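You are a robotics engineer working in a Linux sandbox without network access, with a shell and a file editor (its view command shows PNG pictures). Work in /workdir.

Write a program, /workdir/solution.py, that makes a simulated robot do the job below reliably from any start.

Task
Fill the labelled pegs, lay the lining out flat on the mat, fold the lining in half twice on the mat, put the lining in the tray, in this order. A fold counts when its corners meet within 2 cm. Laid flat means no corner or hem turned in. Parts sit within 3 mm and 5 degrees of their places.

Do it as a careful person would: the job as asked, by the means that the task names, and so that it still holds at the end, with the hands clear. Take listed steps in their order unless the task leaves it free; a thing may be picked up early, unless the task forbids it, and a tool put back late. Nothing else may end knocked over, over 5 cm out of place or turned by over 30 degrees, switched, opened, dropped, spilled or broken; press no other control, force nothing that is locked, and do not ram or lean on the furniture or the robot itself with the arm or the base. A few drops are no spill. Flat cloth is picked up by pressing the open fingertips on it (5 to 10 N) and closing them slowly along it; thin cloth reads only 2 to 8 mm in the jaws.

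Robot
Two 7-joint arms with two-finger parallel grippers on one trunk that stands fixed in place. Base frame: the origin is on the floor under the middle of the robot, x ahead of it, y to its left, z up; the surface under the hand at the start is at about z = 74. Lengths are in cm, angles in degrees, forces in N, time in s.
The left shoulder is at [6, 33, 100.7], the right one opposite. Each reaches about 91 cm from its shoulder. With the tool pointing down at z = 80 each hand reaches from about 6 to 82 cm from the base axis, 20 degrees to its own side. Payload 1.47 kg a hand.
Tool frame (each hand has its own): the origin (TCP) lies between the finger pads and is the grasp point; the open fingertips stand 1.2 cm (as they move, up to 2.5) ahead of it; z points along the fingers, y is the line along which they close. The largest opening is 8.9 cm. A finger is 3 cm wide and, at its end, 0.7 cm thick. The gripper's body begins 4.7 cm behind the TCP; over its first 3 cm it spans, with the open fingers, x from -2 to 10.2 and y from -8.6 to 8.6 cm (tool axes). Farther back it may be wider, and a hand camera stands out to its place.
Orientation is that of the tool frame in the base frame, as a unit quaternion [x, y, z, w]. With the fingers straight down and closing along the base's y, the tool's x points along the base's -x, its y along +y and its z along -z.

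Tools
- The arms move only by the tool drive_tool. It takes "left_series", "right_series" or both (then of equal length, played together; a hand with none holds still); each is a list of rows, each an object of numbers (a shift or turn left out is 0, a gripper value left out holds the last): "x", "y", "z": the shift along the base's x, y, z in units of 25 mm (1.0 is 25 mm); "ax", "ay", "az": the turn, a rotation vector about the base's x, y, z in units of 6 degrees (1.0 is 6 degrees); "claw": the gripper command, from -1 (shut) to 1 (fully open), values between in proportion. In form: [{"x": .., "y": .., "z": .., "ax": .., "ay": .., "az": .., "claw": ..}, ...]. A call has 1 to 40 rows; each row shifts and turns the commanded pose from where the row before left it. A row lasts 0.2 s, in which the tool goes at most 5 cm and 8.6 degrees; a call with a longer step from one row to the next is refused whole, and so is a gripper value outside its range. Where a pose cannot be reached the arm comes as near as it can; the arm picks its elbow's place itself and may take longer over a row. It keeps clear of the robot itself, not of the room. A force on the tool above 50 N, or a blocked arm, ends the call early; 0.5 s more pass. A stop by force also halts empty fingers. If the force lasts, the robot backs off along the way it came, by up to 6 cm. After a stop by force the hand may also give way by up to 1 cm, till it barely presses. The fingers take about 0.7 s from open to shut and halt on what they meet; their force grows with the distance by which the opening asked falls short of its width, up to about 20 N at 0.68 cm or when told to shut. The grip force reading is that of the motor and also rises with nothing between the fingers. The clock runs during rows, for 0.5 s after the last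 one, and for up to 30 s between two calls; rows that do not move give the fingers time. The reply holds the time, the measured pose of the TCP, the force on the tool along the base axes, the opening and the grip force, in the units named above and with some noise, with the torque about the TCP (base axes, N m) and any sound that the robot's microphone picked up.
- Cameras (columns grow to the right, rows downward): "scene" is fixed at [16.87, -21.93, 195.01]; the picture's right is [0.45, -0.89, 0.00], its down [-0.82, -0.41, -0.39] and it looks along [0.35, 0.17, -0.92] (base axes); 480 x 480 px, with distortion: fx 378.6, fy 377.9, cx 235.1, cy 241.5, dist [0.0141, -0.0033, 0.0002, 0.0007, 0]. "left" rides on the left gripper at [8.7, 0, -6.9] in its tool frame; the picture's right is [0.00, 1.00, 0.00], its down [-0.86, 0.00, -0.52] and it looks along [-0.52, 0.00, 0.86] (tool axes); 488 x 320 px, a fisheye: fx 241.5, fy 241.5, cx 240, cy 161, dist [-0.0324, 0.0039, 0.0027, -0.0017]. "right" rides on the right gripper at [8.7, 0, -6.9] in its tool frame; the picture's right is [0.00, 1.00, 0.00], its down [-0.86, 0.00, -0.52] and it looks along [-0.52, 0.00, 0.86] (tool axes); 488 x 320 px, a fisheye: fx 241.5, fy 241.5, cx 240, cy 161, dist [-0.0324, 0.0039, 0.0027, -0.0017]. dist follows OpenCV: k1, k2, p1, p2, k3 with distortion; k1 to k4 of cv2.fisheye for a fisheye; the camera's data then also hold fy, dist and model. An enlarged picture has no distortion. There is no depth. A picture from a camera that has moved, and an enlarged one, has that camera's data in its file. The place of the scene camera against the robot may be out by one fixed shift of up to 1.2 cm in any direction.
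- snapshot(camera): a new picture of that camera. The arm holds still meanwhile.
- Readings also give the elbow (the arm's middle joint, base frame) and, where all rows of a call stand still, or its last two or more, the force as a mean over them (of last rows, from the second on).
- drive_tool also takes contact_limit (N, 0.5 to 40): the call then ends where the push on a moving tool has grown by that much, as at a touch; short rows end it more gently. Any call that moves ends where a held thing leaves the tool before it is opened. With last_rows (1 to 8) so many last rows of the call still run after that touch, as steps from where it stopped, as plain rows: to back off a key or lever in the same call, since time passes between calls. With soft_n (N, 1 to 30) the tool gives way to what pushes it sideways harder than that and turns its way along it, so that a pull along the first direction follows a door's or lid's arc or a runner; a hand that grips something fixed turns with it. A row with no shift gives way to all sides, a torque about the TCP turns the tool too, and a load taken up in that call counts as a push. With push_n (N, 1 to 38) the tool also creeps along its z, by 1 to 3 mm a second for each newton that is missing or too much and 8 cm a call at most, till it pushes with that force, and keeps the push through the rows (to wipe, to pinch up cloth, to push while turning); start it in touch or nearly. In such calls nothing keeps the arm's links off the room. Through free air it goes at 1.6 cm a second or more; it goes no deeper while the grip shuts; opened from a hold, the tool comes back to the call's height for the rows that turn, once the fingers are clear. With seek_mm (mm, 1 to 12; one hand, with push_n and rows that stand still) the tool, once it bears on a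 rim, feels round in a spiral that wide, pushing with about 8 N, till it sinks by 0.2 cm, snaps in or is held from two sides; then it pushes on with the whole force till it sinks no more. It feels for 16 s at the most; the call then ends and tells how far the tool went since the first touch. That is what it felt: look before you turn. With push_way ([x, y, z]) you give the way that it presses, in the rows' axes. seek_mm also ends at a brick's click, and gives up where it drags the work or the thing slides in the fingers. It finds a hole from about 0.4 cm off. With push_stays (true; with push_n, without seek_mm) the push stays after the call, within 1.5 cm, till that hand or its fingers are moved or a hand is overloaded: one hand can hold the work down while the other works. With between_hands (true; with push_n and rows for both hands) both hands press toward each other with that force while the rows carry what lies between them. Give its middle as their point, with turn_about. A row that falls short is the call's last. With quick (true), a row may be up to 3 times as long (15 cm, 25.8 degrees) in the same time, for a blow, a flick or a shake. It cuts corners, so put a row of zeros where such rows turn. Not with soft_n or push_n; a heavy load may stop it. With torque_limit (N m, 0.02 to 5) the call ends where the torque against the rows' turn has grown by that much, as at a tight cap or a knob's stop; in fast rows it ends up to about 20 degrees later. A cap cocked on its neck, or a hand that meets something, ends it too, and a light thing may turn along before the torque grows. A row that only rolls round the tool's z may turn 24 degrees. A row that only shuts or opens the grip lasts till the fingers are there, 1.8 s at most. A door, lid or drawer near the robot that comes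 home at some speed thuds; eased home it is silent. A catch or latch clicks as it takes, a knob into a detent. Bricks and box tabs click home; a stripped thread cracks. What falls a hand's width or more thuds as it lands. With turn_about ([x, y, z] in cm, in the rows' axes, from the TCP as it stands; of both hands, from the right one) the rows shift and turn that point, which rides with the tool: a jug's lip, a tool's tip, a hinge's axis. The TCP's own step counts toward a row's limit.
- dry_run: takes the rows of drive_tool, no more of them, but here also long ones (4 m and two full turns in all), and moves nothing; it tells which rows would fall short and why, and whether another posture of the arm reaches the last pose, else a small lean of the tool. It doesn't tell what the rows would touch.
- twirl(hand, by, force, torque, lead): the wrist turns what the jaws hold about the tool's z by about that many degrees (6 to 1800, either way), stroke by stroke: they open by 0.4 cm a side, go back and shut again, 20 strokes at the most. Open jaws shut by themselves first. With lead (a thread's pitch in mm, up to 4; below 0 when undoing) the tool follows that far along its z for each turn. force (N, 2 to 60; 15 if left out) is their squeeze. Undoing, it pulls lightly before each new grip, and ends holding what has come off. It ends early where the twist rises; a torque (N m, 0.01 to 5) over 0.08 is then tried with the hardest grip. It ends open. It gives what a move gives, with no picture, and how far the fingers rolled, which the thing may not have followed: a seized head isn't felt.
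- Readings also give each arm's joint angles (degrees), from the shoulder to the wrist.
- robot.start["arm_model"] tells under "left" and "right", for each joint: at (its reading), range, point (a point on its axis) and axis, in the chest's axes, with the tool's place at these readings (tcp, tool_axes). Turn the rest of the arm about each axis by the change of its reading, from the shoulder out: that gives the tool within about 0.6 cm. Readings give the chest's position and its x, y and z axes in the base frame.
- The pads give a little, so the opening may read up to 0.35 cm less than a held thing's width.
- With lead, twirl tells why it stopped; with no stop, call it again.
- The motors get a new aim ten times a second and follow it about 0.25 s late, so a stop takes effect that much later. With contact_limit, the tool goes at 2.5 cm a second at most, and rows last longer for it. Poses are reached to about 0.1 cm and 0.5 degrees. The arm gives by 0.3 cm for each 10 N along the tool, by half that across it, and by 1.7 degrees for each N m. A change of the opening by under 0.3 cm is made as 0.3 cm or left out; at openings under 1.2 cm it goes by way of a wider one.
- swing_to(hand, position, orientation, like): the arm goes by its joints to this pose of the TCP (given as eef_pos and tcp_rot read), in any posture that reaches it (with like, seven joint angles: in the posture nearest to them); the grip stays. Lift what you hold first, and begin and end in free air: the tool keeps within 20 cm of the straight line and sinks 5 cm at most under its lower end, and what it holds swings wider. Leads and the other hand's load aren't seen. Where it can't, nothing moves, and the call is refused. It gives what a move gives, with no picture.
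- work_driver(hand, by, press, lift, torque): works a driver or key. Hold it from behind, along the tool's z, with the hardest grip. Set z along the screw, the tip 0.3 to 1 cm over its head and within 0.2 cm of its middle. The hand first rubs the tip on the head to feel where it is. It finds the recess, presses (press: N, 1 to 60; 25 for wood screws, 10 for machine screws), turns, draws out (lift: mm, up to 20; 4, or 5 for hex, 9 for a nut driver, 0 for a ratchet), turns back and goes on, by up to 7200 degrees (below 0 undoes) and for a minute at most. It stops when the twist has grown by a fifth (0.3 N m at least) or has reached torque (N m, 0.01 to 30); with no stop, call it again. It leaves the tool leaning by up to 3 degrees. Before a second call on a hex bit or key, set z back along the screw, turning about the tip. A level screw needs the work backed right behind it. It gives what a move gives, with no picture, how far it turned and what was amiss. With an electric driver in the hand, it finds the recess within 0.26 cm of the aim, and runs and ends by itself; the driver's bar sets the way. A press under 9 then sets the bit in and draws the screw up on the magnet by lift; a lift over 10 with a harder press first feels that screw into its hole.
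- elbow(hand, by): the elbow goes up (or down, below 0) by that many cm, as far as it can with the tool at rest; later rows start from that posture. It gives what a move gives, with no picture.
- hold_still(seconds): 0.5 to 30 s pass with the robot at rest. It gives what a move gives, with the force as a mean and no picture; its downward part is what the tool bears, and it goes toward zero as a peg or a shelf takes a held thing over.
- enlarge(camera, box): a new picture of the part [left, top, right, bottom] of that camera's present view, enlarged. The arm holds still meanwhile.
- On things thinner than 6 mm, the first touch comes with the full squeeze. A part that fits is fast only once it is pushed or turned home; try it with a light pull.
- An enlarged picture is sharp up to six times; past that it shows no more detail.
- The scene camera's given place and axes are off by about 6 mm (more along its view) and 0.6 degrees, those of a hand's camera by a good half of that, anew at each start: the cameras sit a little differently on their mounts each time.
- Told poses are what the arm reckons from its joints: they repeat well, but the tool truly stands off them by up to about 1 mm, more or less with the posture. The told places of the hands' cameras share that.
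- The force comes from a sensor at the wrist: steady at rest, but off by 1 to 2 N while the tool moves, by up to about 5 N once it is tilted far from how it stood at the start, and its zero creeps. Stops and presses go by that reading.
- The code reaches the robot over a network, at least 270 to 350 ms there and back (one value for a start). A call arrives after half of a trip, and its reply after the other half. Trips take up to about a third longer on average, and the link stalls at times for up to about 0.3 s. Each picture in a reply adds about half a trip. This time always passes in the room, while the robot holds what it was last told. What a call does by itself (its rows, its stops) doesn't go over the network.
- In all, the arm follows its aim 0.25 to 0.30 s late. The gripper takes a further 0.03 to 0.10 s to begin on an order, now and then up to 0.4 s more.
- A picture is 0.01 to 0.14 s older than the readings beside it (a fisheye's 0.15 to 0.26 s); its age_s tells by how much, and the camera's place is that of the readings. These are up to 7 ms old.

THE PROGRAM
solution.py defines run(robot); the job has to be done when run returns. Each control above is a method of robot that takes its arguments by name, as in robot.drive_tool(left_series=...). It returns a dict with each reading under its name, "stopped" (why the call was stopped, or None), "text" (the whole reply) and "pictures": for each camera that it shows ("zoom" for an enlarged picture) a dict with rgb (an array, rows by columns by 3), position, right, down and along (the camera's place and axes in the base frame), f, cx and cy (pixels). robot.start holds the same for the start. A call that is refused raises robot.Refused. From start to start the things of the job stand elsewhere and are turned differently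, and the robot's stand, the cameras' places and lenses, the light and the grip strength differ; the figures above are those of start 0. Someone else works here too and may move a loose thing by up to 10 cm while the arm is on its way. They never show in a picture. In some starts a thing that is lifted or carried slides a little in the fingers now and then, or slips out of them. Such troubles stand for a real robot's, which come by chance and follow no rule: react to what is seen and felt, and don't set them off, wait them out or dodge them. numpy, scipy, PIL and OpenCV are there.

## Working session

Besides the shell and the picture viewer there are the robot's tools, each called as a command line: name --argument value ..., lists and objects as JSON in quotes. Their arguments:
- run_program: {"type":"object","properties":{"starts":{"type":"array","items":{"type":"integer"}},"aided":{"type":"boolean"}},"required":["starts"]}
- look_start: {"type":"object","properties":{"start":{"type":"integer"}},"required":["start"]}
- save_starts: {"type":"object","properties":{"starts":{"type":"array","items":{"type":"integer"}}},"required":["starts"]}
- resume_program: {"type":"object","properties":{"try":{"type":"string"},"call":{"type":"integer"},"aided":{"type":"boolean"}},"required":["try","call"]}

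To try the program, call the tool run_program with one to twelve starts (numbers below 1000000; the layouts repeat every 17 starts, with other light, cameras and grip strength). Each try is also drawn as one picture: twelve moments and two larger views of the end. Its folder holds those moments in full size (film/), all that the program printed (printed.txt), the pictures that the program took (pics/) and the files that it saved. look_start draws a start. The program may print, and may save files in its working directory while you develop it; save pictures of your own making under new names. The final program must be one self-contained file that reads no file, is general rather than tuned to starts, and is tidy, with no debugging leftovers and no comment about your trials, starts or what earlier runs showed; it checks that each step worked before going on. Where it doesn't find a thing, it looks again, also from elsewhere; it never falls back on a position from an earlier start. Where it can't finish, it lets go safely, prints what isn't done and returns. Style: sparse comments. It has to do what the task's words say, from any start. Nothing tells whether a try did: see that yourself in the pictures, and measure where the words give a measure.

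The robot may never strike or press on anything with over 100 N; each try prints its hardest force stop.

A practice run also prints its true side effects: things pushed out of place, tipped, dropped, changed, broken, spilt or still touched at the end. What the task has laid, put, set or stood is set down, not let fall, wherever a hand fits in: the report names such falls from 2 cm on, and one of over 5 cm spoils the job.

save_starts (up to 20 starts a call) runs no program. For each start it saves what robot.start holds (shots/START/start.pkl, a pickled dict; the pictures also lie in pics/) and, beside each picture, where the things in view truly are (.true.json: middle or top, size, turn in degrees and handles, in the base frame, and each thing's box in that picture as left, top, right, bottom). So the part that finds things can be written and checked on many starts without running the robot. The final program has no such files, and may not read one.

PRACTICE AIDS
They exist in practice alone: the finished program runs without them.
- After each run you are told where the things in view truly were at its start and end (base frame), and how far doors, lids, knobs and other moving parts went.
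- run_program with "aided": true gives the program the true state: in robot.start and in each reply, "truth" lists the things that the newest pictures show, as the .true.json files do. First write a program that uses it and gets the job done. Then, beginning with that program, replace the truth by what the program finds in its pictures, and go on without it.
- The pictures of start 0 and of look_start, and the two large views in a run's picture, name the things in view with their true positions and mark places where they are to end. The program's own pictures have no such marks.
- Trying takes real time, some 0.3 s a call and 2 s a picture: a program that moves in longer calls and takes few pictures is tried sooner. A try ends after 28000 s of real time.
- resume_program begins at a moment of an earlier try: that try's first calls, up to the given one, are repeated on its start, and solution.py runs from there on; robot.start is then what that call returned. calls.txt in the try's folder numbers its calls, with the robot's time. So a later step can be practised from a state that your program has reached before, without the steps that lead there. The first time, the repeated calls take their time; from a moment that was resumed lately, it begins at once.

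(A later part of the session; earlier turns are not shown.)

run_program --starts '[67,68,70,71,73,74,75,76,77,78,62,55]' --aided true

```text
start 67: the program ran to its end; ended at 1193 s after 482 calls; force stops 0; side effects: none; picture: runs/073_start67/film.png
truly, at the start (base frame, cm): spool of red thread middle [30.9, 14.9, 75.6], turned -179.0 degrees; roll of teal binding middle [31.2, 43.5, 75.8], turned 135.0 degrees; roll of black webbing middle [29.5, 31.3, 76.0], turned -88.0 degrees; lining middle [49.6, 28.8, 76.0], its own corners [[47.3, 34.5, 74.1], [41.3, 23.5, 76.3], [60.6, 25.6, 74.1], [57.5, 40.7, 74.1]], 24% lying open; mat top [54.5, -3.0, 74.0], turned -90.0 degrees; tray top [37.7, -37.0, 74.5], turned -90.0 degrees; trimmings board middle [29.5, 31.7, 74.4], turned -88.0 degrees; leaflet middle [75.5, -12.9, 87.3], turned -86.0 degrees; tray middle [41.5, -37.0, 76.5], turned -90.0 degrees
truly, at the end (base frame, cm): spool of red thread middle [52.8, -28.8, 79.3], turned -145.0 degrees; roll of teal binding middle [52.8, -37.1, 77.8], turned 127.0 degrees; roll of black webbing middle [52.8, -45.2, 78.0], turned -85.0 degrees; lining middle [37.2, -35.5, 74.9], its own corners [[29.3, -27.2, 75.4], [30.3, -25.3, 74.7], [30.2, -25.2, 74.9], [30.3, -25.7, 75.0]], 26% lying open; mat top [54.5, -3.0, 74.0], turned -90.0 degrees; tray top [37.7, -37.0, 74.5], turned -90.0 degrees; tray middle [41.5, -37.0, 76.5], turned -90.0 degrees; trimmings board middle [29.9, 32.0, 74.4], turned -88.0 degrees; teal cord lock barrel middle [56.0, -69.5, 76.4], turned -90.0 degrees; leaflet middle [75.5, -12.9, 87.3], turned -86.0 degrees; red cord lock barrel middle [62.0, -69.5, 76.4], turned -90.0 degrees; barrel block middle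 [62.0, -69.5, 74.6], turned -90.0 degrees
LATE
2353

start 68: the program ran to its end; ended at 1025 s after 406 calls; force stops 0; side effects: none; picture: runs/073_start68/film.png
truly, at the start (base frame, cm): spool of red thread middle [36.8, 11.4, 75.6], turned 52.0 degrees; roll of teal binding middle [26.4, 38.6, 75.5], turned -125.0 degrees; roll of black webbing middle [32.6, 28.5, 76.0], turned 158.0 degrees; lining middle [57.3, 28.3, 76.0], its own corners [[54.2, 32.3, 74.1], [47.8, 23.9, 75.5], [66.3, 27.6, 74.1], [61.6, 40.4, 74.1]], 24% lying open; mat top [54.5, -8.0, 74.0], turned -90.0 degrees; tray top [37.7, -42.0, 74.5], turned -90.0 degrees; trimmings board middle [30.0, 25.5, 74.4], turned -90.0 degrees; leaflet middle [74.5, -19.9, 87.3], turned -85.0 degrees; tray middle [41.5, -42.0, 76.5], turned -90.0 degrees
truly, at the end (base frame, cm): spool of red thread middle [52.9, -33.9, 79.3], turned 180.0 degrees; roll of teal binding middle [52.8, -42.0, 77.8], turned -127.0 degrees; roll of black webbing middle [52.7, -50.2, 78.0], turned 156.0 degrees; lining middle [39.0, -7.9, 74.8], its own corners [[50.5, 8.6, 74.7], [26.4, 5.8, 75.0], [23.0, -21.9, 74.2], [47.5, -20.8, 74.1]], 61% lying open; mat top [54.5, -8.0, 74.0], turned -90.0 degrees; tray top [37.7, -42.0, 74.5], turned -90.0 degrees; trimmings board middle [30.2, 25.5, 74.4], turned -90.0 degrees; tray middle [41.5, -42.0, 76.5], turned -90.0 degrees; leaflet middle [74.5, -19.9, 87.3], turned -85.0 degrees
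LATE
2718

start 70: the program ran to its end; ended at 1007 s after 394 calls; force stops 0; side effects: none; picture: runs/073_start70/film.png
truly, at the start (base frame, cm): spool of red thread middle [24.6, 10.0, 75.6], turned 156.0 degrees; roll of teal binding middle [26.1, 38.2, 75.6], turned -152.0 degrees; roll of black webbing middle [26.6, 25.4, 76.0], turned -176.0 degrees; lining middle [59.5, 25.7, 76.0], its own corners [[56.2, 33.2, 74.1], [50.1, 19.8, 75.5], [70.0, 24.1, 74.1], [59.2, 37.8, 74.1]], 28% lying open; mat top [54.5, -8.0, 74.0], turned -90.0 degrees; tray top [37.7, -42.0, 74.5], turned -90.0 degrees; leaflet middle [71.2, -19.8, 87.3], turned -86.0 degrees; trimmings board middle [30.1, 26.4, 74.4], turned -91.0 degrees; tray middle [41.5, -42.0, 76.5], turned -90.0 degrees
truly, at the end (base frame, cm): spool of red thread middle [52.8, -33.8, 79.3], turned -3.0 degrees; roll of teal binding middle [52.8, -42.0, 77.8], turned -153.0 degrees; roll of black webbing middle [52.9, -50.3, 78.0], turned -177.0 degrees; lining middle [37.3, -29.1, 75.9], its own corners [[26.8, -26.7, 75.0], [29.5, -27.1, 76.3], [42.2, -13.7, 74.8], [42.9, -15.7, 75.6]], 29% lying open; mat top [54.5, -8.0, 74.0], turned -90.0 degrees; tray top [37.7, -42.0, 74.5], turned -90.0 degrees; trimmings board middle [30.3, 26.5, 74.4], turned -91.0 degrees; tray middle [41.5, -42.0, 76.5], turned -90.0 degrees; leaflet middle [71.2, -19.8, 87.3], turned -86.0 degrees
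LATE
2068

start 71: the program ran to its end; ended at 1087 s after 416 calls; force stops 0; side effects: none; picture: runs/073_start71/film.png
truly, at the start (base frame, cm): spool of red thread middle [31.9, 15.8, 77.3], turned -26.0 degrees; roll of teal binding middle [30.8, 33.3, 75.8], turned 163.0 degrees; roll of black webbing middle [32.5, 22.4, 76.0], turned -97.0 degrees; lining middle [49.7, 19.2, 76.0], its own corners [[46.0, 21.7, 74.1], [41.8, 11.9, 75.5], [58.5, 20.5, 74.1], [52.6, 33.4, 74.1]], 28% lying open; mat top [54.5, -8.0, 74.0], turned -90.0 degrees; tray top [37.7, -42.0, 74.5], turned -90.0 degrees; trimmings board middle [30.6, 25.5, 74.4], turned -102.0 degrees; leaflet middle [77.5, -13.3, 87.3], turned -72.0 degrees; tray middle [41.5, -42.0, 76.5], turned -90.0 degrees
truly, at the end (base frame, cm): spool of red thread middle [52.9, -33.9, 79.3], turned -25.0 degrees; roll of teal binding middle [52.8, -42.1, 77.8], turned 160.0 degrees; roll of black webbing middle [52.8, -50.2, 78.0], turned -98.0 degrees; lining middle [37.1, -41.5, 74.9], its own corners [[29.7, -30.8, 75.0], [31.3, -30.9, 74.9], [29.5, -34.4, 75.3], [29.4, -30.8, 74.6]], 28% lying open; mat top [54.5, -8.0, 74.0], turned -90.0 degrees; tray top [37.7, -42.0, 74.5], turned -90.0 degrees; trimmings board middle [30.8, 25.7, 74.4], turned -102.0 degrees; tray middle [41.5, -42.0, 76.5], turned -90.0 degrees; leaflet middle [77.5, -13.3, 87.3], turned -72.0 degrees
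LATE
2125

start 73: the program ran to its end; ended at 912 s after 366 calls; force stops 0; side effects: none; picture: runs/073_start73/film.png
truly, at the start (base frame, cm): spool of red thread middle [33.0, 14.8, 77.3], turned -70.0 degrees; roll of teal binding middle [26.0, 13.3, 75.6], turned -110.0 degrees; roll of black webbing middle [27.3, 29.9, 76.0], turned -117.0 degrees; lining middle [52.3, 17.8, 76.0], its own corners [[47.2, 23.8, 74.1], [44.7, 9.4, 75.7], [61.7, 19.9, 74.1], [51.1, 29.6, 74.1]], 26% lying open; mat top [54.5, -8.0, 74.0], turned -90.0 degrees; tray top [37.7, -42.0, 74.5], turned -90.0 degrees; trimmings board middle [30.0, 25.5, 74.4], turned -90.0 degrees; leaflet middle [73.4, -17.4, 87.3], turned -74.0 degrees
truly, at the end (base frame, cm): spool of red thread middle [52.8, -33.9, 79.3], turned -64.0 degrees; roll of teal binding middle [52.7, -42.0, 77.8], turned -106.0 degrees; roll of black webbing middle [52.9, -50.3, 78.0], turned -115.0 degrees; lining middle [37.3, -40.7, 74.8], its own corners [[29.7, -30.9, 74.7], [30.0, -31.0, 75.4], [29.9, -32.6, 76.1], [29.8, -30.8, 74.6]], 25% lying open; mat top [54.5, -8.0, 74.0], turned -90.0 degrees; tray top [37.7, -42.0, 74.5], turned -90.0 degrees; trimmings board middle [30.2, 25.8, 74.4], turned -89.0 degrees; tray middle [41.5, -42.0, 76.5], turned -90.0 degrees; leaflet middle [73.4, -17.4, 87.3], turned -74.0 degrees
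2095

start 74: the program ran to its end; ended at 989 s after 405 calls; force stops 0; side effects: none; picture: runs/073_start74/film.png
truly, at the start (base frame, cm): spool of red thread middle [37.8, 26.0, 75.7], turned -92.0 degrees; roll of teal binding middle [25.8, 43.0, 75.7], turned 131.0 degrees; roll of black webbing middle [30.0, 35.1, 76.0], turned -90.0 degrees; lining middle [58.8, 32.3, 75.9], its own corners [[55.2, 38.2, 74.1], [50.4, 25.2, 75.8], [68.1, 31.6, 74.1], [62.1, 45.9, 74.1]], 25% lying open; mat top [54.5, 2.0, 74.0], turned -90.0 degrees; tray top [37.7, -32.0, 74.5], turned -90.0 degrees; trimmings board middle [30.0, 35.5, 74.4], turned -90.0 degrees; leaflet middle [75.5, -4.3, 87.3], turned -99.0 degrees; tray middle [41.5, -32.0, 76.5], turned -90.0 degrees
truly, at the end (base frame, cm): spool of red thread middle [52.8, -23.9, 79.3], turned 88.0 degrees; roll of teal binding middle [52.8, -32.0, 77.8], turned 123.0 degrees; roll of black webbing middle [52.8, -40.3, 78.0], turned -99.0 degrees; lining middle [43.3, 7.6, 74.6], its own corners [[31.9, 23.4, 74.9], [27.6, -9.1, 74.1], [54.0, -12.8, 74.1], [55.9, 20.5, 75.3]], 73% lying open; mat top [54.5, 2.0, 74.0], turned -90.0 degrees; tray top [37.7, -32.0, 74.5], turned -90.0 degrees; tray middle [41.5, -32.0, 76.5], turned -90.0 degrees; trimmings board middle [30.1, 35.8, 74.4], turned -90.0 degrees; teal cord lock barrel middle [56.0, -64.5, 76.4], turned -90.0 degrees; red cord lock barrel middle [62.0, -64.5, 76.4], turned -90.0 degrees; barrel block middle [62.0, -64.5, 74.6], turned -90.0 degrees; black cord lock barrel middle [68.0, -64.5, 76.4], turned -90.0 degrees
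LATE
2230

start 75: the program ran to its end; ended at 930 s after 369 calls; force stops 0; side effects: none; picture: runs/073_start75/film.png
truly, at the start (base frame, cm): spool of red thread middle [30.4, 17.8, 77.3], turned -140.0 degrees; roll of teal binding middle [32.0, 33.5, 75.8], turned 10.0 degrees; roll of black webbing middle [29.0, 25.2, 76.0], turned -87.0 degrees; lining middle [58.3, 17.6, 76.2], its own corners [[54.8, 20.4, 74.1], [49.1, 11.4, 75.3], [68.8, 13.7, 74.1], [61.6, 31.1, 74.1]], 26% lying open; mat top [54.5, -8.0, 74.0], turned -90.0 degrees; tray top [37.7, -42.0, 74.5], turned -90.0 degrees; leaflet middle [69.2, -9.2, 87.3], turned -90.0 degrees; trimmings board middle [29.0, 25.6, 74.4], turned -87.0 degrees; tray middle [41.5, -42.0, 76.5], turned -90.0 degrees
truly, at the end (base frame, cm): spool of red thread middle [52.8, -33.9, 79.3], turned -141.0 degrees; roll of teal binding middle [52.9, -42.0, 77.8], turned 11.0 degrees; roll of black webbing middle [52.8, -50.2, 78.0], turned -87.0 degrees; lining middle [38.4, -6.5, 74.4], its own corners [[18.9, -22.9, 73.4], [52.3, -17.4, 77.2], [56.1, 11.5, 74.1], [38.5, -0.8, 74.1]], 74% lying open; mat top [54.5, -8.0, 74.0], turned -90.0 degrees; tray top [37.7, -42.0, 74.5], turned -90.0 degrees; tray middle [41.5, -42.0, 76.5], turned -90.0 degrees; trimmings board middle [28.6, 25.8, 74.4], turned -87.0 degrees; leaflet middle [69.2, -9.2, 87.3], turned -90.0 degrees
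LATE
2711

start 76: the program ran to its end; ended at 1034 s after 403 calls; force stops 0; side effects: none; picture: runs/073_start76/film.png
truly, at the start (base frame, cm): spool of red thread middle [29.0, 15.7, 77.3], turned -22.0 degrees; roll of teal binding middle [33.2, 33.9, 75.8], turned -132.0 degrees; roll of black webbing middle [28.1, 24.0, 76.0], turned -95.0 degrees; lining middle [53.4, 20.9, 75.9], its own corners [[50.8, 27.0, 74.1], [45.5, 14.3, 75.6], [64.7, 20.8, 74.1], [58.5, 33.0, 74.1]], 26% lying open; mat top [54.5, -8.0, 74.0], turned -90.0 degrees; tray top [37.7, -42.0, 74.5], turned -90.0 degrees; leaflet middle [70.5, -6.9, 87.3], turned -89.0 degrees; trimmings board middle [30.0, 25.5, 74.4], turned -90.0 degrees; tray middle [41.5, -42.0, 76.5], turned -90.0 degrees
truly, at the end (base frame, cm): spool of red thread middle [52.7, -33.8, 79.3], turned -23.0 degrees; roll of teal binding middle [52.7, -42.0, 77.8], turned -129.0 degrees; roll of black webbing middle [52.7, -50.2, 78.0], turned -93.0 degrees; lining middle [33.1, -6.0, 74.7], its own corners [[32.9, -29.0, 74.1], [50.7, 4.0, 74.2], [26.5, 13.4, 74.1], [33.7, -15.7, 74.1]], 60% lying open; mat top [54.5, -8.0, 74.0], turned -90.0 degrees; tray top [37.6, -42.0, 74.5], turned -90.0 degrees; tray middle [41.5, -42.0, 76.5], turned -90.0 degrees; trimmings board middle [30.2, 25.8, 74.4], turned -90.0 degrees; leaflet middle [70.5, -6.9, 87.3], turned -89.0 degrees
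LATE
2720

start 77: the program ran to its end; ended at 781 s after 323 calls; force stops 0; side effects: none; picture: runs/073_start77/film.png
truly, at the start (base frame, cm): spool of red thread middle [34.4, 19.8, 75.6], turned 18.0 degrees; roll of teal binding middle [34.5, 43.0, 75.6], turned -114.0 degrees; roll of black webbing middle [29.5, 33.0, 76.0], turned 20.0 degrees; lining middle [58.5, 28.3, 75.7], its own corners [[55.3, 31.5, 74.1], [49.2, 21.6, 75.4], [68.2, 28.7, 74.1], [64.6, 42.1, 74.1]], 30% lying open; mat top [54.5, 2.0, 74.0], turned -90.0 degrees; tray top [37.7, -32.0, 74.5], turned -90.0 degrees; trimmings board middle [30.0, 35.5, 74.4], turned -90.0 degrees; leaflet middle [74.2, -9.4, 87.3], turned -108.0 degrees; tray middle [41.5, -32.0, 76.5], turned -90.0 degrees
truly, at the end (base frame, cm): spool of red thread middle [52.8, -23.9, 79.3], turned 119.0 degrees; roll of teal binding middle [52.8, -32.0, 77.8], turned -115.0 degrees; roll of black webbing middle [52.9, -40.2, 78.0], turned 17.0 degrees; lining middle [37.2, -31.3, 75.3], its own corners [[29.5, -20.5, 77.5], [31.9, -23.8, 75.0], [29.6, -32.2, 75.2], [29.6, -20.0, 77.5]], 28% lying open; mat top [54.5, 2.0, 74.0], turned -90.0 degrees; tray top [37.7, -32.0, 74.5], turned -90.0 degrees; tray middle [41.5, -32.0, 76.5], turned -90.0 degrees; trimmings board middle [29.9, 35.7, 74.4], turned -89.0 degrees; teal cord lock barrel middle [56.0, -64.5, 76.4], turned -90.0 degrees; barrel block middle [62.0, -64.5, 74.6], turned -90.0 degrees; leaflet middle [74.2, -9.4, 87.3], turned -108.0 degrees
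LATE
1725

start 78: the program ran to its end; ended at 923 s after 371 calls; force stops 0; side effects: none; picture: runs/073_start78/film.png
truly, at the start (base frame, cm): spool of red thread middle [37.6, 13.3, 75.6], turned -107.0 degrees; roll of teal binding middle [34.0, 36.0, 75.8], turned 70.0 degrees; roll of black webbing middle [32.4, 23.5, 76.0], turned 143.0 degrees; lining middle [48.5, 19.6, 76.2], its own corners [[46.4, 22.2, 74.1], [40.5, 13.5, 75.6], [59.1, 18.1, 74.1], [52.4, 32.1, 74.1]], 24% lying open; mat top [54.5, -8.0, 74.0], turned -90.0 degrees; tray top [37.7, -42.0, 74.5], turned -90.0 degrees; trimmings board middle [30.7, 26.1, 74.4], turned -95.0 degrees; leaflet middle [71.0, -21.0, 87.3], turned -86.0 degrees
truly, at the end (base frame, cm): spool of red thread middle [52.8, -33.9, 79.3], turned 177.0 degrees; roll of teal binding middle [52.9, -42.0, 77.8], turned 69.0 degrees; roll of black webbing middle [52.8, -50.3, 78.0], turned 143.0 degrees; lining middle [40.6, -5.8, 74.2], its own corners [[56.5, -25.3, 74.1], [56.4, 13.9, 74.1], [26.1, 14.1, 74.1], [24.2, -25.2, 74.1]], 96% lying open; mat top [54.5, -8.0, 74.0], turned -90.0 degrees; tray top [37.7, -42.0, 74.5], turned -90.0 degrees; trimmings board middle [30.7, 26.1, 74.4], turned -95.0 degrees; tray middle [41.5, -42.0, 76.5], turned -90.0 degrees; leaflet middle [71.0, -21.0, 87.3], turned -86.0 degrees
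LATE
2192

start 62: the program ran to its end; ended at 826 s after 328 calls; force stops 0; side effects: none; picture: runs/073_start62/film.png
truly, at the start (base frame, cm): spool of red thread middle [38.5, 25.6, 75.6], turned 101.0 degrees; roll of teal binding middle [29.8, 31.9, 75.8], turned -87.0 degrees; roll of black webbing middle [26.8, 21.8, 76.0], turned -31.0 degrees; lining middle [50.6, 23.6, 75.8], its own corners [[46.6, 25.4, 74.1], [41.3, 15.2, 75.6], [58.1, 24.5, 74.1], [51.8, 36.3, 74.1]], 23% lying open; mat top [54.5, -8.0, 74.0], turned -90.0 degrees; tray top [37.7, -42.0, 74.5], turned -90.0 degrees; trimmings board middle [30.3, 23.4, 74.4], turned -87.0 degrees; leaflet middle [74.2, -18.7, 87.3], turned -76.0 degrees; tray middle [41.5, -42.0, 76.5], turned -90.0 degrees
truly, at the end (base frame, cm): spool of red thread middle [52.8, -33.8, 79.3], turned -92.0 degrees; roll of teal binding middle [52.9, -42.1, 77.8], turned -86.0 degrees; roll of black webbing middle [52.9, -50.3, 78.0], turned -30.0 degrees; lining middle [37.7, -40.4, 75.5], its own corners [[31.2, -27.0, 74.5], [34.4, -34.9, 75.4], [27.5, -44.9, 76.4], [31.3, -27.5, 74.1]], 30% lying open; mat top [54.5, -8.0, 74.0], turned -90.0 degrees; tray top [37.7, -42.0, 74.5], turned -90.0 degrees; tray middle [41.5, -42.0, 76.5], turned -90.0 degrees; trimmings board middle [30.1, 23.2, 74.4], turned -87.0 degrees; leaflet middle [74.2, -18.7, 87.3], turned -76.0 degrees
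LATE
1671

start 55: the program ran to its end; ended at 839 s after 360 calls; force stops 0; side effects: none; picture: runs/073_start55/film.png
truly, at the start (base frame, cm): spool of red thread middle [26.7, 31.0, 77.3], turned 154.0 degrees; roll of teal binding middle [32.2, 24.8, 75.8], turned 177.0 degrees; roll of black webbing middle [34.9, 35.3, 75.8], turned -101.0 degrees; lining middle [48.8, 28.2, 76.0], its own corners [[46.3, 34.2, 74.1], [39.2, 22.3, 75.5], [59.5, 27.5, 74.1], [50.2, 40.6, 74.1]], 27% lying open; mat top [54.5, 2.0, 74.0], turned -90.0 degrees; tray top [37.7, -32.0, 74.5], turned -90.0 degrees; trimmings board middle [30.0, 35.5, 74.4], turned -90.0 degrees; leaflet middle [75.9, -5.5, 87.3], turned -78.0 degrees; tray middle [41.5, -32.0, 76.5], turned -90.0 degrees
truly, at the end (base frame, cm): spool of red thread middle [52.7, -23.8, 79.3], turned 154.0 degrees; roll of teal binding middle [52.9, -32.0, 77.8], turned 176.0 degrees; roll of black webbing middle [52.8, -40.1, 78.0], turned -104.0 degrees; lining middle [37.8, -29.8, 75.4], its own corners [[31.0, -17.0, 75.0], [37.3, -22.7, 76.4], [30.0, -29.9, 75.2], [30.9, -17.6, 74.1]], 29% lying open; mat top [54.5, 2.0, 74.0], turned -90.0 degrees; tray top [37.7, -32.0, 74.5], turned -90.0 degrees; tray middle [41.5, -32.0, 76.5], turned -90.0 degrees; trimmings board middle [30.2, 35.9, 74.4], turned -89.0 degrees; teal cord lock barrel middle [56.0, -64.5, 76.4], turned -90.0 degrees; red cord lock barrel middle [62.0, -64.5, 76.4], turned -90.0 degrees; barrel block middle [62.0, -64.5, 74.6], turned -90.0 degrees; black cord lock barrel middle [68.0, -64.5, 76.4], turned -90.0 degrees
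LATE
1798
```

```bash
cd /workdir; for s in 67 70 71 73 77 62 55 78; do echo "== $s"; grep -E "^(FLAT|FOLD1|FOLD2|SLIDE|FLIP|OVER|TRAY|OFFSET|ANEW|in well|CHECK|WIDTHS)" runs/073_start$s/log.txt | sed -E 's/open [0-9.]+ top [0-9.]+//' | cut -c1-200; done
```

```text
== 67
FLAT t 779.8 gaps [39.3, 39.4, 32.1, 32.3, 51.1, 50.6]  [[56.2,-20.3,74.3],[56.6,19.0,74.1],[24.3,19.6,74.1],[24.1,-19.8,75.0]]
FOLD1 t 806.8 gaps [39.2, 39.4, 1.2, 0.6, 39.5, 39.1]  [[33.9,-19.2,74.1],[34.2,20.0,74.1],[33.7,20.3,74.2],[34.0,-19.1,75.3]]
OFFSET 0.0
WIDTHS [16.25, 16.55, 16.55]
CHECK [-0.3  0.5 -0.1 -0.1] -0.3
SLIDE t 854.5 gaps [39.0, 39.4, 1.3, 0.6, 39.4, 39.0]  [[37.2,14.0,74.1],[37.4,53.0,73.4],[36.9,53.4,73.4],[37.3,14.1,75.4]]
FOLD2 t 905.5 gaps [8.7, 0.5, 0.5, 9.4, 1.0, 8.9]  [[37.2,14.1,74.1],[43.7,19.7,75.6],[36.7,13.5,74.7],[37.0,13.9,74.5]]
CHECK [-0.4  0.1  0.6 -0.3] 0.1
SLIDE t 947.4 gaps [8.6, 0.5, 0.6, 9.3, 0.9, 8.9]  [[37.7,34.3,74.1],[44.1,40.0,75.2],[37.3,33.7,74.7],[37.5,34.1,74.6]]
FLIP t 977.4 gaps [9.2, 0.3, 0.7, 8.5, 0.8, 8.6]  [[29.0,-0.3,74.4],[35.8,-6.5,74.1],[29.6,-0.7,74.1],[29.7,-0.4,74.2]]
OVER t 991.0 gaps [8.6, 0.2, 0.6, 8.1, 0.6, 8.2]  [[29.6,-16.5,74.4],[35.6,-22.6,74.1],[30.1,-16.6,74.1],[30.2,-16.4,74.2]]
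TRAY t 1012.3 gaps [8.6, 0.2, 0.6, 8.1, 0.6, 8.2]  [[29.6,-16.5,74.4],[35.6,-22.6,74.1],[30.1,-16.6,74.1],[30.2,-16.4,74.2]]
in well [[-8.6  1.9] [ 8.4  1.6] [ 8.5 20.3] [-7.9 20.1]] [ 41.1 -36.4]
TRAY t 1050.8 gaps [1.9, 0.5, 1.6, 0.3, 2.0, 0.4]  [[29.5,-26.9,75.4],[30.3,-25.3,74.7],[30.2,-25.1,74.9],[30.3,-25.6,75.0]]
in well [[-8.7 -8.9] [ 7.8 -9.7] [ 8.9 10.5] [-7.5 11.5]] [ 41.1 -36.5]
TRAY t 1085.8 gaps [1.9, 0.5, 1.6, 0.3, 2.0, 0.4]  [[29.5,-26.9,75.4],[30.3,-25.3,74.7],[30.2,-25.1,74.9],[30.3,-25.6,75.0]]
in well [[-8.7 -9.1] [ 8.  -9.7] [ 8.9 10.4] [-7.4 11.4]] [ 41.1 -36.4]
TRAY t 1121.2 gaps [1.9, 0.5, 1.6, 0.3, 2.0, 0.4]  [[29.5,-26.9,75.4],[30.3,-25.3,74.7],[30.2,-25.1,74.9],[30.3,-25.6,75.0]]
in well [[-8.8 -8.9] [ 8.  -9.6] [ 8.9 10.5] [-7.3 11.6]] [ 41.1 -36.4]
TRAY t 1156.2 gaps [2.0, 0.4, 1.6, 0.2, 2.0, 0.4]  [[29.5,-27.0,75.3],[30.3,-25.3,74.7],[30.2,-25.2,74.9],[30.3,-25.6,75.0]]
in well [[-8.8 -9.1] [ 7.8 -9.9] [ 8.8 10.4] [-7.5 11.5]] [ 41.2 -36.4]
ANEW the lining is not in the tray
== 70
FLAT t 713.2 gaps [39.1, 39.3, 31.9, 32.5, 51.1, 50.4]  [[56.9,-24.8,74.1],[56.4,14.3,74.1],[23.9,14.2,74.5],[25.0,-25.1,74.1]]
FOLD1 t 741.1 gaps [39.1, 38.7, 1.8, 0.7, 39.4, 38.4]  [[35.5,-25.2,75.8],[34.2,13.9,74.7],[33.7,14.2,75.0],[34.5,-24.5,74.5]]
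OFFSET 0.0
WIDTHS [16.63, 16.58, 16.58]
CHECK [-1.7 -0.  -0.1 -0. ] -0.6
SLIDE t 782.0 gaps [39.2, 38.8, 1.8, 0.6, 39.6, 38.4]  [[38.4,9.1,75.9],[37.2,48.2,74.0],[36.8,48.6,74.3],[37.4,9.8,74.6]]
FOLD2 t 828.4 gaps [1.8, 1.6, 1.8, 0.5, 2.0, 1.6]  [[38.3,10.2,75.5],[36.7,11.0,75.5],[36.4,10.6,75.3],[37.4,11.0,74.1]]
CHECK [ 0.1 -0.7 -0.  -1.1] -0.4
SLIDE t 875.0 gaps [1.7, 1.1, 1.7, 0.6, 2.0, 1.2]  [[38.9,29.1,75.3],[37.4,29.9,75.2],[37.0,29.5,75.0],[37.7,29.5,74.1]]
FLIP t 898.6 gaps [6.5, 2.1, 12.2, 18.1, 12.5, 17.3]  [[33.1,-3.8,74.1],[31.8,-10.1,75.2],[42.5,4.5,74.4],[42.9,3.2,76.0]]
OVER t 912.1 gaps [5.1, 1.7, 14.5, 18.8, 15.0, 18.0]  [[30.1,-20.8,74.1],[29.0,-25.5,75.6],[42.5,-12.4,74.6],[42.7,-13.8,75.6]]
TRAY t 938.8 gaps [5.1, 1.7, 14.5, 18.8, 15.0, 18.0]  [[30.1,-20.8,74.1],[29.0,-25.5,75.6],[42.5,-12.4,74.6],[42.7,-13.8,75.6]]
in well [[-7.5  2. ] [ 3.8  4.2] [11.1 25. ] [ 3.7 29.2]] [ 41.3 -42.2]
TRAY t 977.0 gaps [3.0, 2.3, 19.5, 18.5, 20.2, 17.6]  [[26.8,-26.7,75.0],[29.5,-27.1,76.3],[42.2,-13.7,74.8],[42.9,-15.7,75.6]]
in well [[ -6.3  -1.8] [ 10.2  23. ] [  4.6  28.5] [-11.1  14.8]] [ 41.2 -42.2]
ANEW the lining is not in the tray
== 71
FLAT t 646.9 gaps [39.4, 39.6, 32.5, 32.3, 50.9, 51.2]  [[23.8,14.3,74.1],[23.8,-25.1,74.1],[56.1,-25.1,74.1],[56.3,14.5,74.1]]
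FOLD1 t 674.0 gaps [39.6, 39.3, 0.2, 0.4, 39.3, 39.6]  [[33.6,13.5,74.3],[33.7,-26.1,74.3],[33.7,-25.8,74.1],[33.7,13.5,74.1]]
OFFSET 0.0
WIDTHS [16.41, 16.57, 16.63]
CHECK [-0.1  0.6 -0.1 -0. ] -0.9
SLIDE t 725.7 gaps [38.7, 38.1, 0.4, 0.3, 38.5, 38.3]  [[36.7,47.3,74.0],[37.0,8.6,74.3],[37.1,8.8,74.1],[36.7,46.9,74.0]]
FOLD2 t 775.9 gaps [0.5, 1.3, 1.0, 0.4, 0.5, 1.2]  [[36.6,8.8,74.3],[37.0,8.5,74.3],[37.1,8.8,74.1],[36.6,9.2,75.2]]
CHECK [ 0.5 -0.2  0.3 -0.5] -0.1
SLIDE t 832.0 gaps [0.5, 1.3, 1.0, 0.3, 0.5, 1.2]  [[36.8,28.9,74.3],[37.2,28.6,74.3],[37.2,28.8,74.1],[36.7,29.3,75.2]]
FLIP t 861.5 gaps [1.1, 2.5, 1.7, 0.6, 0.8, 2.8]  [[29.4,-6.6,74.2],[30.1,-5.8,74.1],[29.6,-5.9,74.4],[28.7,-8.2,74.1]]
OVER t 874.9 gaps [1.1, 1.3, 0.7, 0.5, 0.6, 1.7]  [[29.9,-23.4,74.2],[30.6,-22.6,74.1],[30.2,-22.9,74.2],[29.6,-24.0,74.1]]
TRAY t 909.2 gaps [1.1, 1.3, 0.7, 0.5, 0.6, 1.7]  [[29.9,-23.4,74.2],[30.6,-22.6,74.1],[30.2,-22.9,74.2],[29.6,-24.0,74.1]]
in well [[-8.6  1.9] [ 8.3  1.1] [ 9.2 19. ] [-7.  20.3]] [ 41.  -42.7]
TRAY t 946.0 gaps [1.6, 3.7, 0.5, 4.0, 3.6, 1.9]  [[29.7,-30.8,75.0],[31.3,-30.9,74.9],[29.5,-34.4,75.3],[29.4,-30.8,74.6]]
in well [[-8.4 -9.7] [ 7.9 -9.4] [ 8.5 11.7] [-7.8 12.1]] [ 41.  -42.6]
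TRAY t 981.0 gaps [1.6, 3.7, 0.5, 4.0, 3.6, 1.9]  [[29.7,-30.8,75.0],[31.3,-30.9,74.9],[29.5,-34.4,75.3],[29.4,-30.8,74.6]]
in well [[-8.4 -9.6] [ 7.8 -9.3] [ 8.4 11.8] [-7.9 12.2]] [ 41.1 -42.7]
TRAY t 1016.2 gaps [1.6, 3.7, 0.5, 4.0, 3.6, 1.9]  [[29.7,-30.8,75.0],[31.3,-30.9,74.9],[29.5,-34.4,75.3],[29.4,-30.8,74.6]]
in well [[-8.4 -9.8] [ 7.8 -9.3] [ 8.4 11.7] [-8.1 12.1]] [ 41.2 -42.6]
TRAY t 1051.2 gaps [1.6, 3.7, 0.5, 4.0, 3.6, 1.9]  [[29.7,-30.8,75.0],[31.3,-30.9,74.9],[29.5,-34.4,75.3],[29.4,-30.8,74.6]]
in well [[-8.4 -9.6] [ 7.9 -9.3] [ 8.4 11.8] [-8.1 12.1]] [ 41.1 -42.7]
ANEW the lining is not in the tray
== 73
FLAT t 590.5 gaps [39.5, 39.2, 32.5, 32.2, 50.5, 51.4]  [[23.8,13.9,74.1],[23.5,-25.6,74.1],[55.7,-25.2,74.9],[56.3,14.0,74.2]]
FOLD1 t 618.3 gaps [39.5, 39.4, 0.4, 0.8, 39.1, 39.8]  [[33.6,14.2,74.1],[33.6,-25.3,74.2],[34.3,-24.9,74.1],[33.9,14.5,74.1]]
OFFSET 0.0
WIDTHS [16.56, 16.57, 16.65]
CHECK [-0.2  0.7 -0.2 -0.3] -0.4
SLIDE t 663.6 gaps [39.5, 39.3, 0.6, 0.8, 39.1, 39.7]  [[36.3,47.4,73.9],[36.0,7.9,74.2],[36.7,8.3,74.1],[36.6,47.6,73.4]]
SLIDE t 685.3 gaps [39.4, 39.2, 0.5, 0.8, 39.0, 39.6]  [[36.4,47.7,73.7],[36.1,8.3,74.2],[36.8,8.7,74.1],[36.7,47.9,73.3]]
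FOLD2 t 726.6 gaps [0.8, 1.3, 0.2, 0.9, 1.3, 0.8]  [[35.8,8.5,74.9],[36.1,8.3,74.2],[36.8,8.8,74.1],[36.0,8.4,75.0]]
CHECK [ 0.  -0.1  0.5 -0.4] -0.0
SLIDE t 772.4 gaps [0.8, 1.2, 0.3, 0.9, 1.4, 0.7]  [[36.7,29.1,74.9],[37.1,28.9,74.2],[37.8,29.4,74.1],[37.0,29.0,74.9]]
FLIP t 800.2 gaps [1.0, 3.5, 3.0, 0.9, 1.3, 3.7]  [[29.6,-5.9,74.1],[29.7,-5.0,74.5],[29.9,-5.4,75.3],[31.2,-8.4,74.1]]
OVER t 814.5 gaps [0.8, 3.7, 3.0, 1.2, 1.5, 3.7]  [[29.2,-22.6,74.1],[29.2,-21.8,74.3],[29.6,-21.9,75.4],[30.8,-25.1,74.1]]
TRAY t 841.3 gaps [0.8, 3.7, 3.0, 1.2, 1.5, 3.7]  [[29.2,-22.6,74.1],[29.2,-21.8,74.3],[29.6,-21.9,75.4],[30.8,-25.1,74.1]]
in well [[-8.1  1.7] [ 8.4  2.4] [ 7.7 20.7] [-8.3 20.4]] [ 41.4 -41.8]
TRAY t 880.1 gaps [0.8, 2.3, 0.2, 1.7, 2.2, 0.8]  [[29.7,-30.9,74.7],[30.0,-31.0,75.4],[29.9,-32.6,76.1],[29.8,-30.8,74.6]]
in well [[-8.  -9. ] [ 8.1 -8.7] [ 8.2 10.9] [-8.  11.1]] [ 41.4 -41.9]
CHECK [-0.  -0.2 -0.   0.3] 0.2
== 77
FLAT t 446.0 gaps [39.2, 39.7, 32.5, 32.6, 51.4, 50.8]  [[23.9,24.1,74.4],[23.9,-15.1,74.1],[56.5,-15.7,74.1],[56.4,24.0,74.1]]
FOLD1 t 474.0 gaps [39.3, 39.7, 0.7, 0.5, 39.7, 39.3]  [[33.7,23.5,74.8],[33.7,-15.8,74.2],[33.9,-16.2,74.1],[33.7,23.5,74.1]]
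OFFSET 2.0
WIDTHS [16.58, 16.6, 16.61]
CHECK [-0.4  0.2 -0.2 -0.4] -0.7
SLIDE t 517.9 gaps [39.1, 39.3, 0.5, 0.5, 39.5, 38.9]  [[37.3,58.1,73.4],[37.3,19.0,74.2],[37.5,18.6,74.1],[37.3,57.9,72.9]]
FOLD2 t 560.1 gaps [0.4, 0.8, 0.5, 0.5, 0.4, 0.7]  [[37.2,18.6,74.3],[37.3,19.0,74.2],[37.5,18.6,74.1],[37.1,18.7,74.8]]
CHECK [ 0.2 -0.5  0.5 -0.4] 0.1
SLIDE t 606.2 gaps [0.4, 0.9, 0.6, 0.5, 0.4, 0.8]  [[37.3,38.9,74.3],[37.4,39.3,74.2],[37.6,38.8,74.1],[37.2,38.9,74.9]]
FLIP t 629.7 gaps [1.4, 2.9, 1.6, 0.5, 1.5, 2.6]  [[29.3,3.4,74.2],[30.0,4.6,74.1],[29.6,4.9,74.2],[30.0,2.0,74.1]]
OVER t 643.2 gaps [0.9, 1.6, 1.2, 0.4, 0.8, 1.4]  [[29.3,-12.9,74.2],[29.9,-12.3,74.1],[29.6,-12.2,74.3],[30.2,-13.7,74.1]]
TRAY t 657.1 gaps [0.9, 1.6, 1.2, 0.4, 0.8, 1.4]  [[29.3,-12.9,74.2],[29.9,-12.3,74.1],[29.6,-12.2,74.3],[30.2,-13.7,74.1]]
in well [[-8.   2.1] [ 8.5  2.3] [ 8.5 20. ] [-7.6 20.3]] [ 41.  -32.6]
TRAY t 681.2 gaps [2.1, 3.4, 0.5, 4.3, 3.0, 2.0]  [[29.5,-20.5,77.6],[31.5,-20.2,78.1],[29.0,-22.1,75.1],[29.6,-20.0,77.7]]
in well [[-7.8 -6.3] [ 6.4 -5.8] [ 8.4 13.5] [-8.2 13.5]] [ 41.1 -32.7]
TRAY t 703.8 gaps [3.3, 6.7, 0.5, 5.6, 6.2, 3.3]  [[29.5,-20.5,77.6],[31.4,-21.1,75.0],[29.2,-26.2,75.2],[29.6,-20.0,77.6]]
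in well [[-8.4 -7.8] [ 6.7 -5.5] [ 8.2 13.5] [-8.1 13.5]] [ 41.1 -32.7]
TRAY t 726.1 gaps [3.9, 9.7, 0.5, 8.4, 9.2, 4.1]  [[29.5,-20.5,77.5],[32.3,-21.6,75.0],[29.2,-29.4,75.1],[29.5,-20.0,77.6]]
in well [[-8.4 -8. ] [ 7.  -6.9] [ 8.4 13.2] [-8.1 13.4]] [ 41.  -32.7]
TRAY t 748.4 gaps [4.5, 11.8, 0.5, 8.9, 11.3, 4.8]  [[29.5,-20.5,77.5],[32.1,-23.2,75.0],[29.3,-31.6,75.2],[29.5,-20.0,77.5]]
in well [[-8.6 -8.7] [ 7.1 -8.4] [ 8.4 12.9] [-8.  13.2]] [ 41.1 -32.5]
ANEW the lining is not in the tray
== 62
FLAT t 418.7 gaps [39.4, 39.5, 32.0, 32.6, 50.6, 51.4]  [[24.0,13.6,74.5],[24.0,-25.8,74.1],[56.6,-25.1,74.1],[56.0,14.4,74.2]]
FOLD1 t 448.0 gaps [39.4, 39.6, 0.7, 0.5, 39.4, 39.6]  [[33.6,13.9,74.7],[33.6,-25.5,74.1],[34.1,-25.5,74.1],[34.0,14.1,74.1]]
OFFSET 0.0
WIDTHS [16.46, 16.53, 16.46]
CHECK [0.3 0.9 0.3 0.4] -0.8
SLIDE t 493.4 gaps [39.3, 39.3, 0.9, 0.5, 39.3, 39.3]  [[37.2,48.0,74.1],[36.8,8.7,74.1],[37.3,8.7,74.1],[37.5,48.0,73.3]]
FOLD2 t 534.8 gaps [0.7, 1.2, 0.7, 0.5, 0.9, 1.1]  [[36.9,7.9,74.2],[36.8,8.6,74.2],[37.3,8.7,74.1],[37.1,7.8,74.9]]
CHECK [-0.2  0.7  1.   0.6] 0.2
SLIDE t 579.3 gaps [0.7, 1.1, 0.7, 0.5, 0.9, 1.0]  [[37.3,28.5,74.2],[37.1,29.2,74.2],[37.6,29.3,74.1],[37.4,28.5,74.9]]
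FLIP t 603.0 gaps [0.8, 2.4, 1.5, 0.4, 1.2, 2.0]  [[30.0,-6.4,74.4],[30.7,-6.2,74.8],[30.9,-5.8,74.8],[29.9,-7.9,74.1]]
OVER t 616.3 gaps [0.7, 2.0, 1.3, 0.3, 0.9, 1.7]  [[30.5,-22.9,74.4],[31.2,-22.7,74.3],[31.3,-22.4,74.3],[30.4,-24.2,74.1]]
TRAY t 642.3 gaps [0.7, 2.0, 1.3, 0.3, 0.9, 1.7]  [[30.5,-22.9,74.4],[31.2,-22.7,74.3],[31.3,-22.4,74.3],[30.4,-24.2,74.1]]
in well [[-8.4  1.6] [ 8.1  0.7] [ 9.4 18.4] [-7.4 19.3]] [ 41.6 -42.3]
TRAY t 679.4 gaps [2.3, 6.2, 0.5, 7.3, 6.3, 2.4]  [[31.5,-25.8,74.5],[33.7,-25.9,75.2],[28.8,-31.2,76.2],[31.6,-26.1,74.1]]
in well [[-7.3 -4.9] [ 6.4 -3.8] [ 9.8 14.5] [-6.4 16.4]] [ 41.6 -42.3]
TRAY t 717.0 gaps [6.0, 10.2, 0.5, 12.7, 10.5, 6.1]  [[31.2,-26.7,74.5],[36.0,-27.3,78.0],[28.0,-36.7,75.1],[31.2,-27.1,74.2]]
in well [[-8.5 -7.2] [ 6.9 -5. ] [ 9.7 14.8] [-6.8 15.3]] [ 41.6 -42.3]
TRAY t 752.7 gaps [7.8, 13.8, 0.6, 15.3, 14.2, 7.8]  [[31.2,-27.0,74.5],[37.6,-29.6,78.2],[27.5,-40.7,75.3],[31.3,-27.5,74.1]]
in well [[-7.5 -8.2] [ 6.7 -5.5] [ 9.8 14.8] [-6.7 15.1]] [ 41.6 -42.3]
TRAY t 788.1 gaps [7.1, 16.9, 0.6, 15.2, 17.3, 6.8]  [[31.2,-27.0,74.5],[36.0,-31.6,76.9],[27.1,-43.8,75.5],[31.3,-27.5,74.1]]
in well [[-10.   -6.5] [  6.6  -5.5] [  9.9  14.6] [ -6.6  15.2]] [ 41.6 -42.3]
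ANEW the lining is not in the tray
== 55
FLAT t 507.3 gaps [39.4, 39.5, 32.5, 32.5, 50.7, 51.5]  [[23.4,24.0,74.1],[23.4,-15.4,74.1],[55.9,-14.9,74.1],[55.9,24.6,74.1]]
FOLD1 t 533.8 gaps [39.6, 39.7, 0.4, 0.5, 39.4, 39.9]  [[33.7,23.9,74.4],[33.6,-15.7,74.3],[34.0,-15.5,74.1],[33.9,24.2,74.2]]
OFFSET 0.0
WIDTHS [16.49, 16.5, 16.6]
CHECK [-0.2  0.7 -0.1  0.1] -0.1
SLIDE t 577.9 gaps [39.5, 39.6, 0.5, 0.6, 39.3, 39.8]  [[37.0,57.9,73.7],[36.7,18.4,74.3],[37.2,18.6,74.1],[37.2,58.2,73.4]]
FOLD2 t 623.8 gaps [0.2, 0.8, 0.2, 0.6, 0.7, 0.4]  [[36.7,18.3,74.4],[36.7,18.5,74.3],[37.2,18.7,74.1],[36.7,18.3,74.6]]
CHECK [-0.3  0.5  0.7 -0.2] -0.3
SLIDE t 665.1 gaps [0.1, 0.8, 0.2, 0.6, 0.7, 0.3]  [[37.5,38.8,74.4],[37.5,38.9,74.3],[38.0,39.1,74.1],[37.5,38.8,74.6]]
FLIP t 689.6 gaps [0.5, 2.2, 1.8, 0.2, 0.6, 2.3]  [[30.7,3.8,74.3],[30.6,4.3,74.5],[30.6,4.2,74.7],[30.2,2.1,74.2]]
OVER t 703.5 gaps [0.3, 1.1, 0.9, 0.3, 0.3, 1.2]  [[30.5,-12.9,74.1],[30.4,-12.6,74.2],[30.4,-12.8,74.4],[30.2,-13.8,74.1]]
TRAY t 713.7 gaps [0.3, 1.1, 0.9, 0.3, 0.3, 1.2]  [[30.5,-12.9,74.1],[30.4,-12.6,74.2],[30.4,-12.8,74.4],[30.2,-13.8,74.1]]
in well [[-7.9  1.6] [ 8.4  1.8] [ 8.4 19.4] [-7.5 19.6]] [ 41.7 -32.4]
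TRAY t 737.7 gaps [1.1, 5.0, 0.5, 5.8, 5.4, 1.5]  [[32.2,-14.8,74.1],[33.3,-14.7,74.2],[30.3,-18.2,77.8],[31.9,-15.2,74.1]]
in well [[-7.8 -1.4] [ 6.7 -2.3] [ 9.8 15. ] [-6.9 16.4]] [ 41.8 -32.5]
TRAY t 760.1 gaps [4.6, 9.4, 1.0, 8.6, 10.0, 5.0]  [[31.0,-17.0,75.0],[32.2,-19.7,78.5],[28.6,-26.7,75.0],[30.9,-17.6,74.2]]
in well [[-7.6 -6.5] [ 6.4 -4.8] [ 8.9 15. ] [-7.  15.3]] [ 41.8 -32.3]
TRAY t 782.7 gaps [6.2, 10.2, 1.1, 9.5, 10.8, 6.4]  [[31.0,-17.0,75.0],[35.4,-20.6,77.5],[29.5,-27.7,75.1],[30.9,-17.6,74.1]]
in well [[-7.6 -6.4] [ 5.7 -6.1] [ 8.8 15.2] [-6.9 15.4]] [ 41.7 -32.4]
TRAY t 806.6 gaps [7.9, 12.2, 1.1, 10.1, 12.8, 7.8]  [[31.0,-17.0,75.0],[36.6,-22.3,76.5],[29.8,-29.7,75.2],[30.9,-17.6,74.1]]
in well [[-7.8 -6.5] [ 5.8 -7.8] [ 8.8 15.1] [-6.9 15.4]] [ 41.8 -32.5]
ANEW the lining is not in the tray
== 78
```

```bash
cd /workdir; for s in 67 68 70 71 73 74 75 76 77 78 62 55; do echo "== $s: $(grep -E '^STEP' runs/073_start$s/log.txt | awk '{printf "%s ", $2}')"; grep -E -A1 "^\[CLOSE\]" runs/073_start$s/log.txt | grep -v '^--' | paste - - | sed -E 's/r[0-9]+ +//' | python3 -c "
import sys,re,ast
for l in sys.stdin:
    m=re.search(r't([0-9.]+) .*?(\[\[.*\]\]) .*close (\d) (\S+) \[(.*?)\] (.*)',l)
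    if not m: print(l); continue
    import numpy as np
    k=np.array(ast.literal_eval(m[2])); xy=np.array(m[5].split(),float); i=np.linalg.norm(k[:,:2]-xy,axis=1).argmin()
    if float(m[4].split('/')[0])>0.42 or k[i,2]>74.5 or not m[6].startswith('(2.35'): print('   t',m[1],'k',m[3],'own',i,'z',round(k[i,2]-74.1,1),m[4],m[6])
"; done
```

```text
== 67: open open comb stretch stretch stretch stretch 1 turn stretch turn stretch stretch stretch 
   t 736.9 k 0 own 3 z 0.9 0.33/89/0.04 (2.35, 0.9)
== 68: open open open open open open open turn turn turn open 
== 70: open comb turn stretch stretch stretch stretch 0 1 wipe stretch 
   t 633.1 k 3 own 2 z 0.6 0.45/90/0.03 (2.35, 0.9)
   t 661.0 k 3 own 2 z 0.3 0.02/92/0.03 (2.1, 1.2)
   t 667.1 k 2 own 1 z 0.0 0.50/86/0.03 (2.35, 0.9)
   t 688.9 k 2 own 1 z 0.0 0.09/90/0.03 (2.1, 1.2)
== 71: open turn turn comb stretch stretch stretch stretch turn turn stretch stretch 
== 73: open open comb stretch stretch 
   t 520.9 k 0 own 1 z 0.0 0.45/89/0.03 (2.35, 0.9)
   t 547.8 k 0 own 1 z 0.0 0.11/95/0.05 (2.1, 1.2)
   t 554.0 k 1 own 2 z 0.8 0.37/92/0.03 (2.35, 0.9)
== 74: open turn turn turn open open open turn turn comb 
== 75: open open open open open open open align 
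== 76: open open align comb stretch stretch stretch turn open open open open open 
== 77: open comb stretch stretch 
== 78: open align turn turn turn open open open comb stretch stretch stretch turn turn comb stretch stretch 
== 62: open comb stretch 
== 55: open comb stretch stretch stretch 
   t 439.0 k 0 own 1 z 0.3 0.46/87/0.03 (2.35, 0.9)
   t 465.3 k 0 own 1 z 0.0 0.12/93/0.05 (2.1, 1.2)
```

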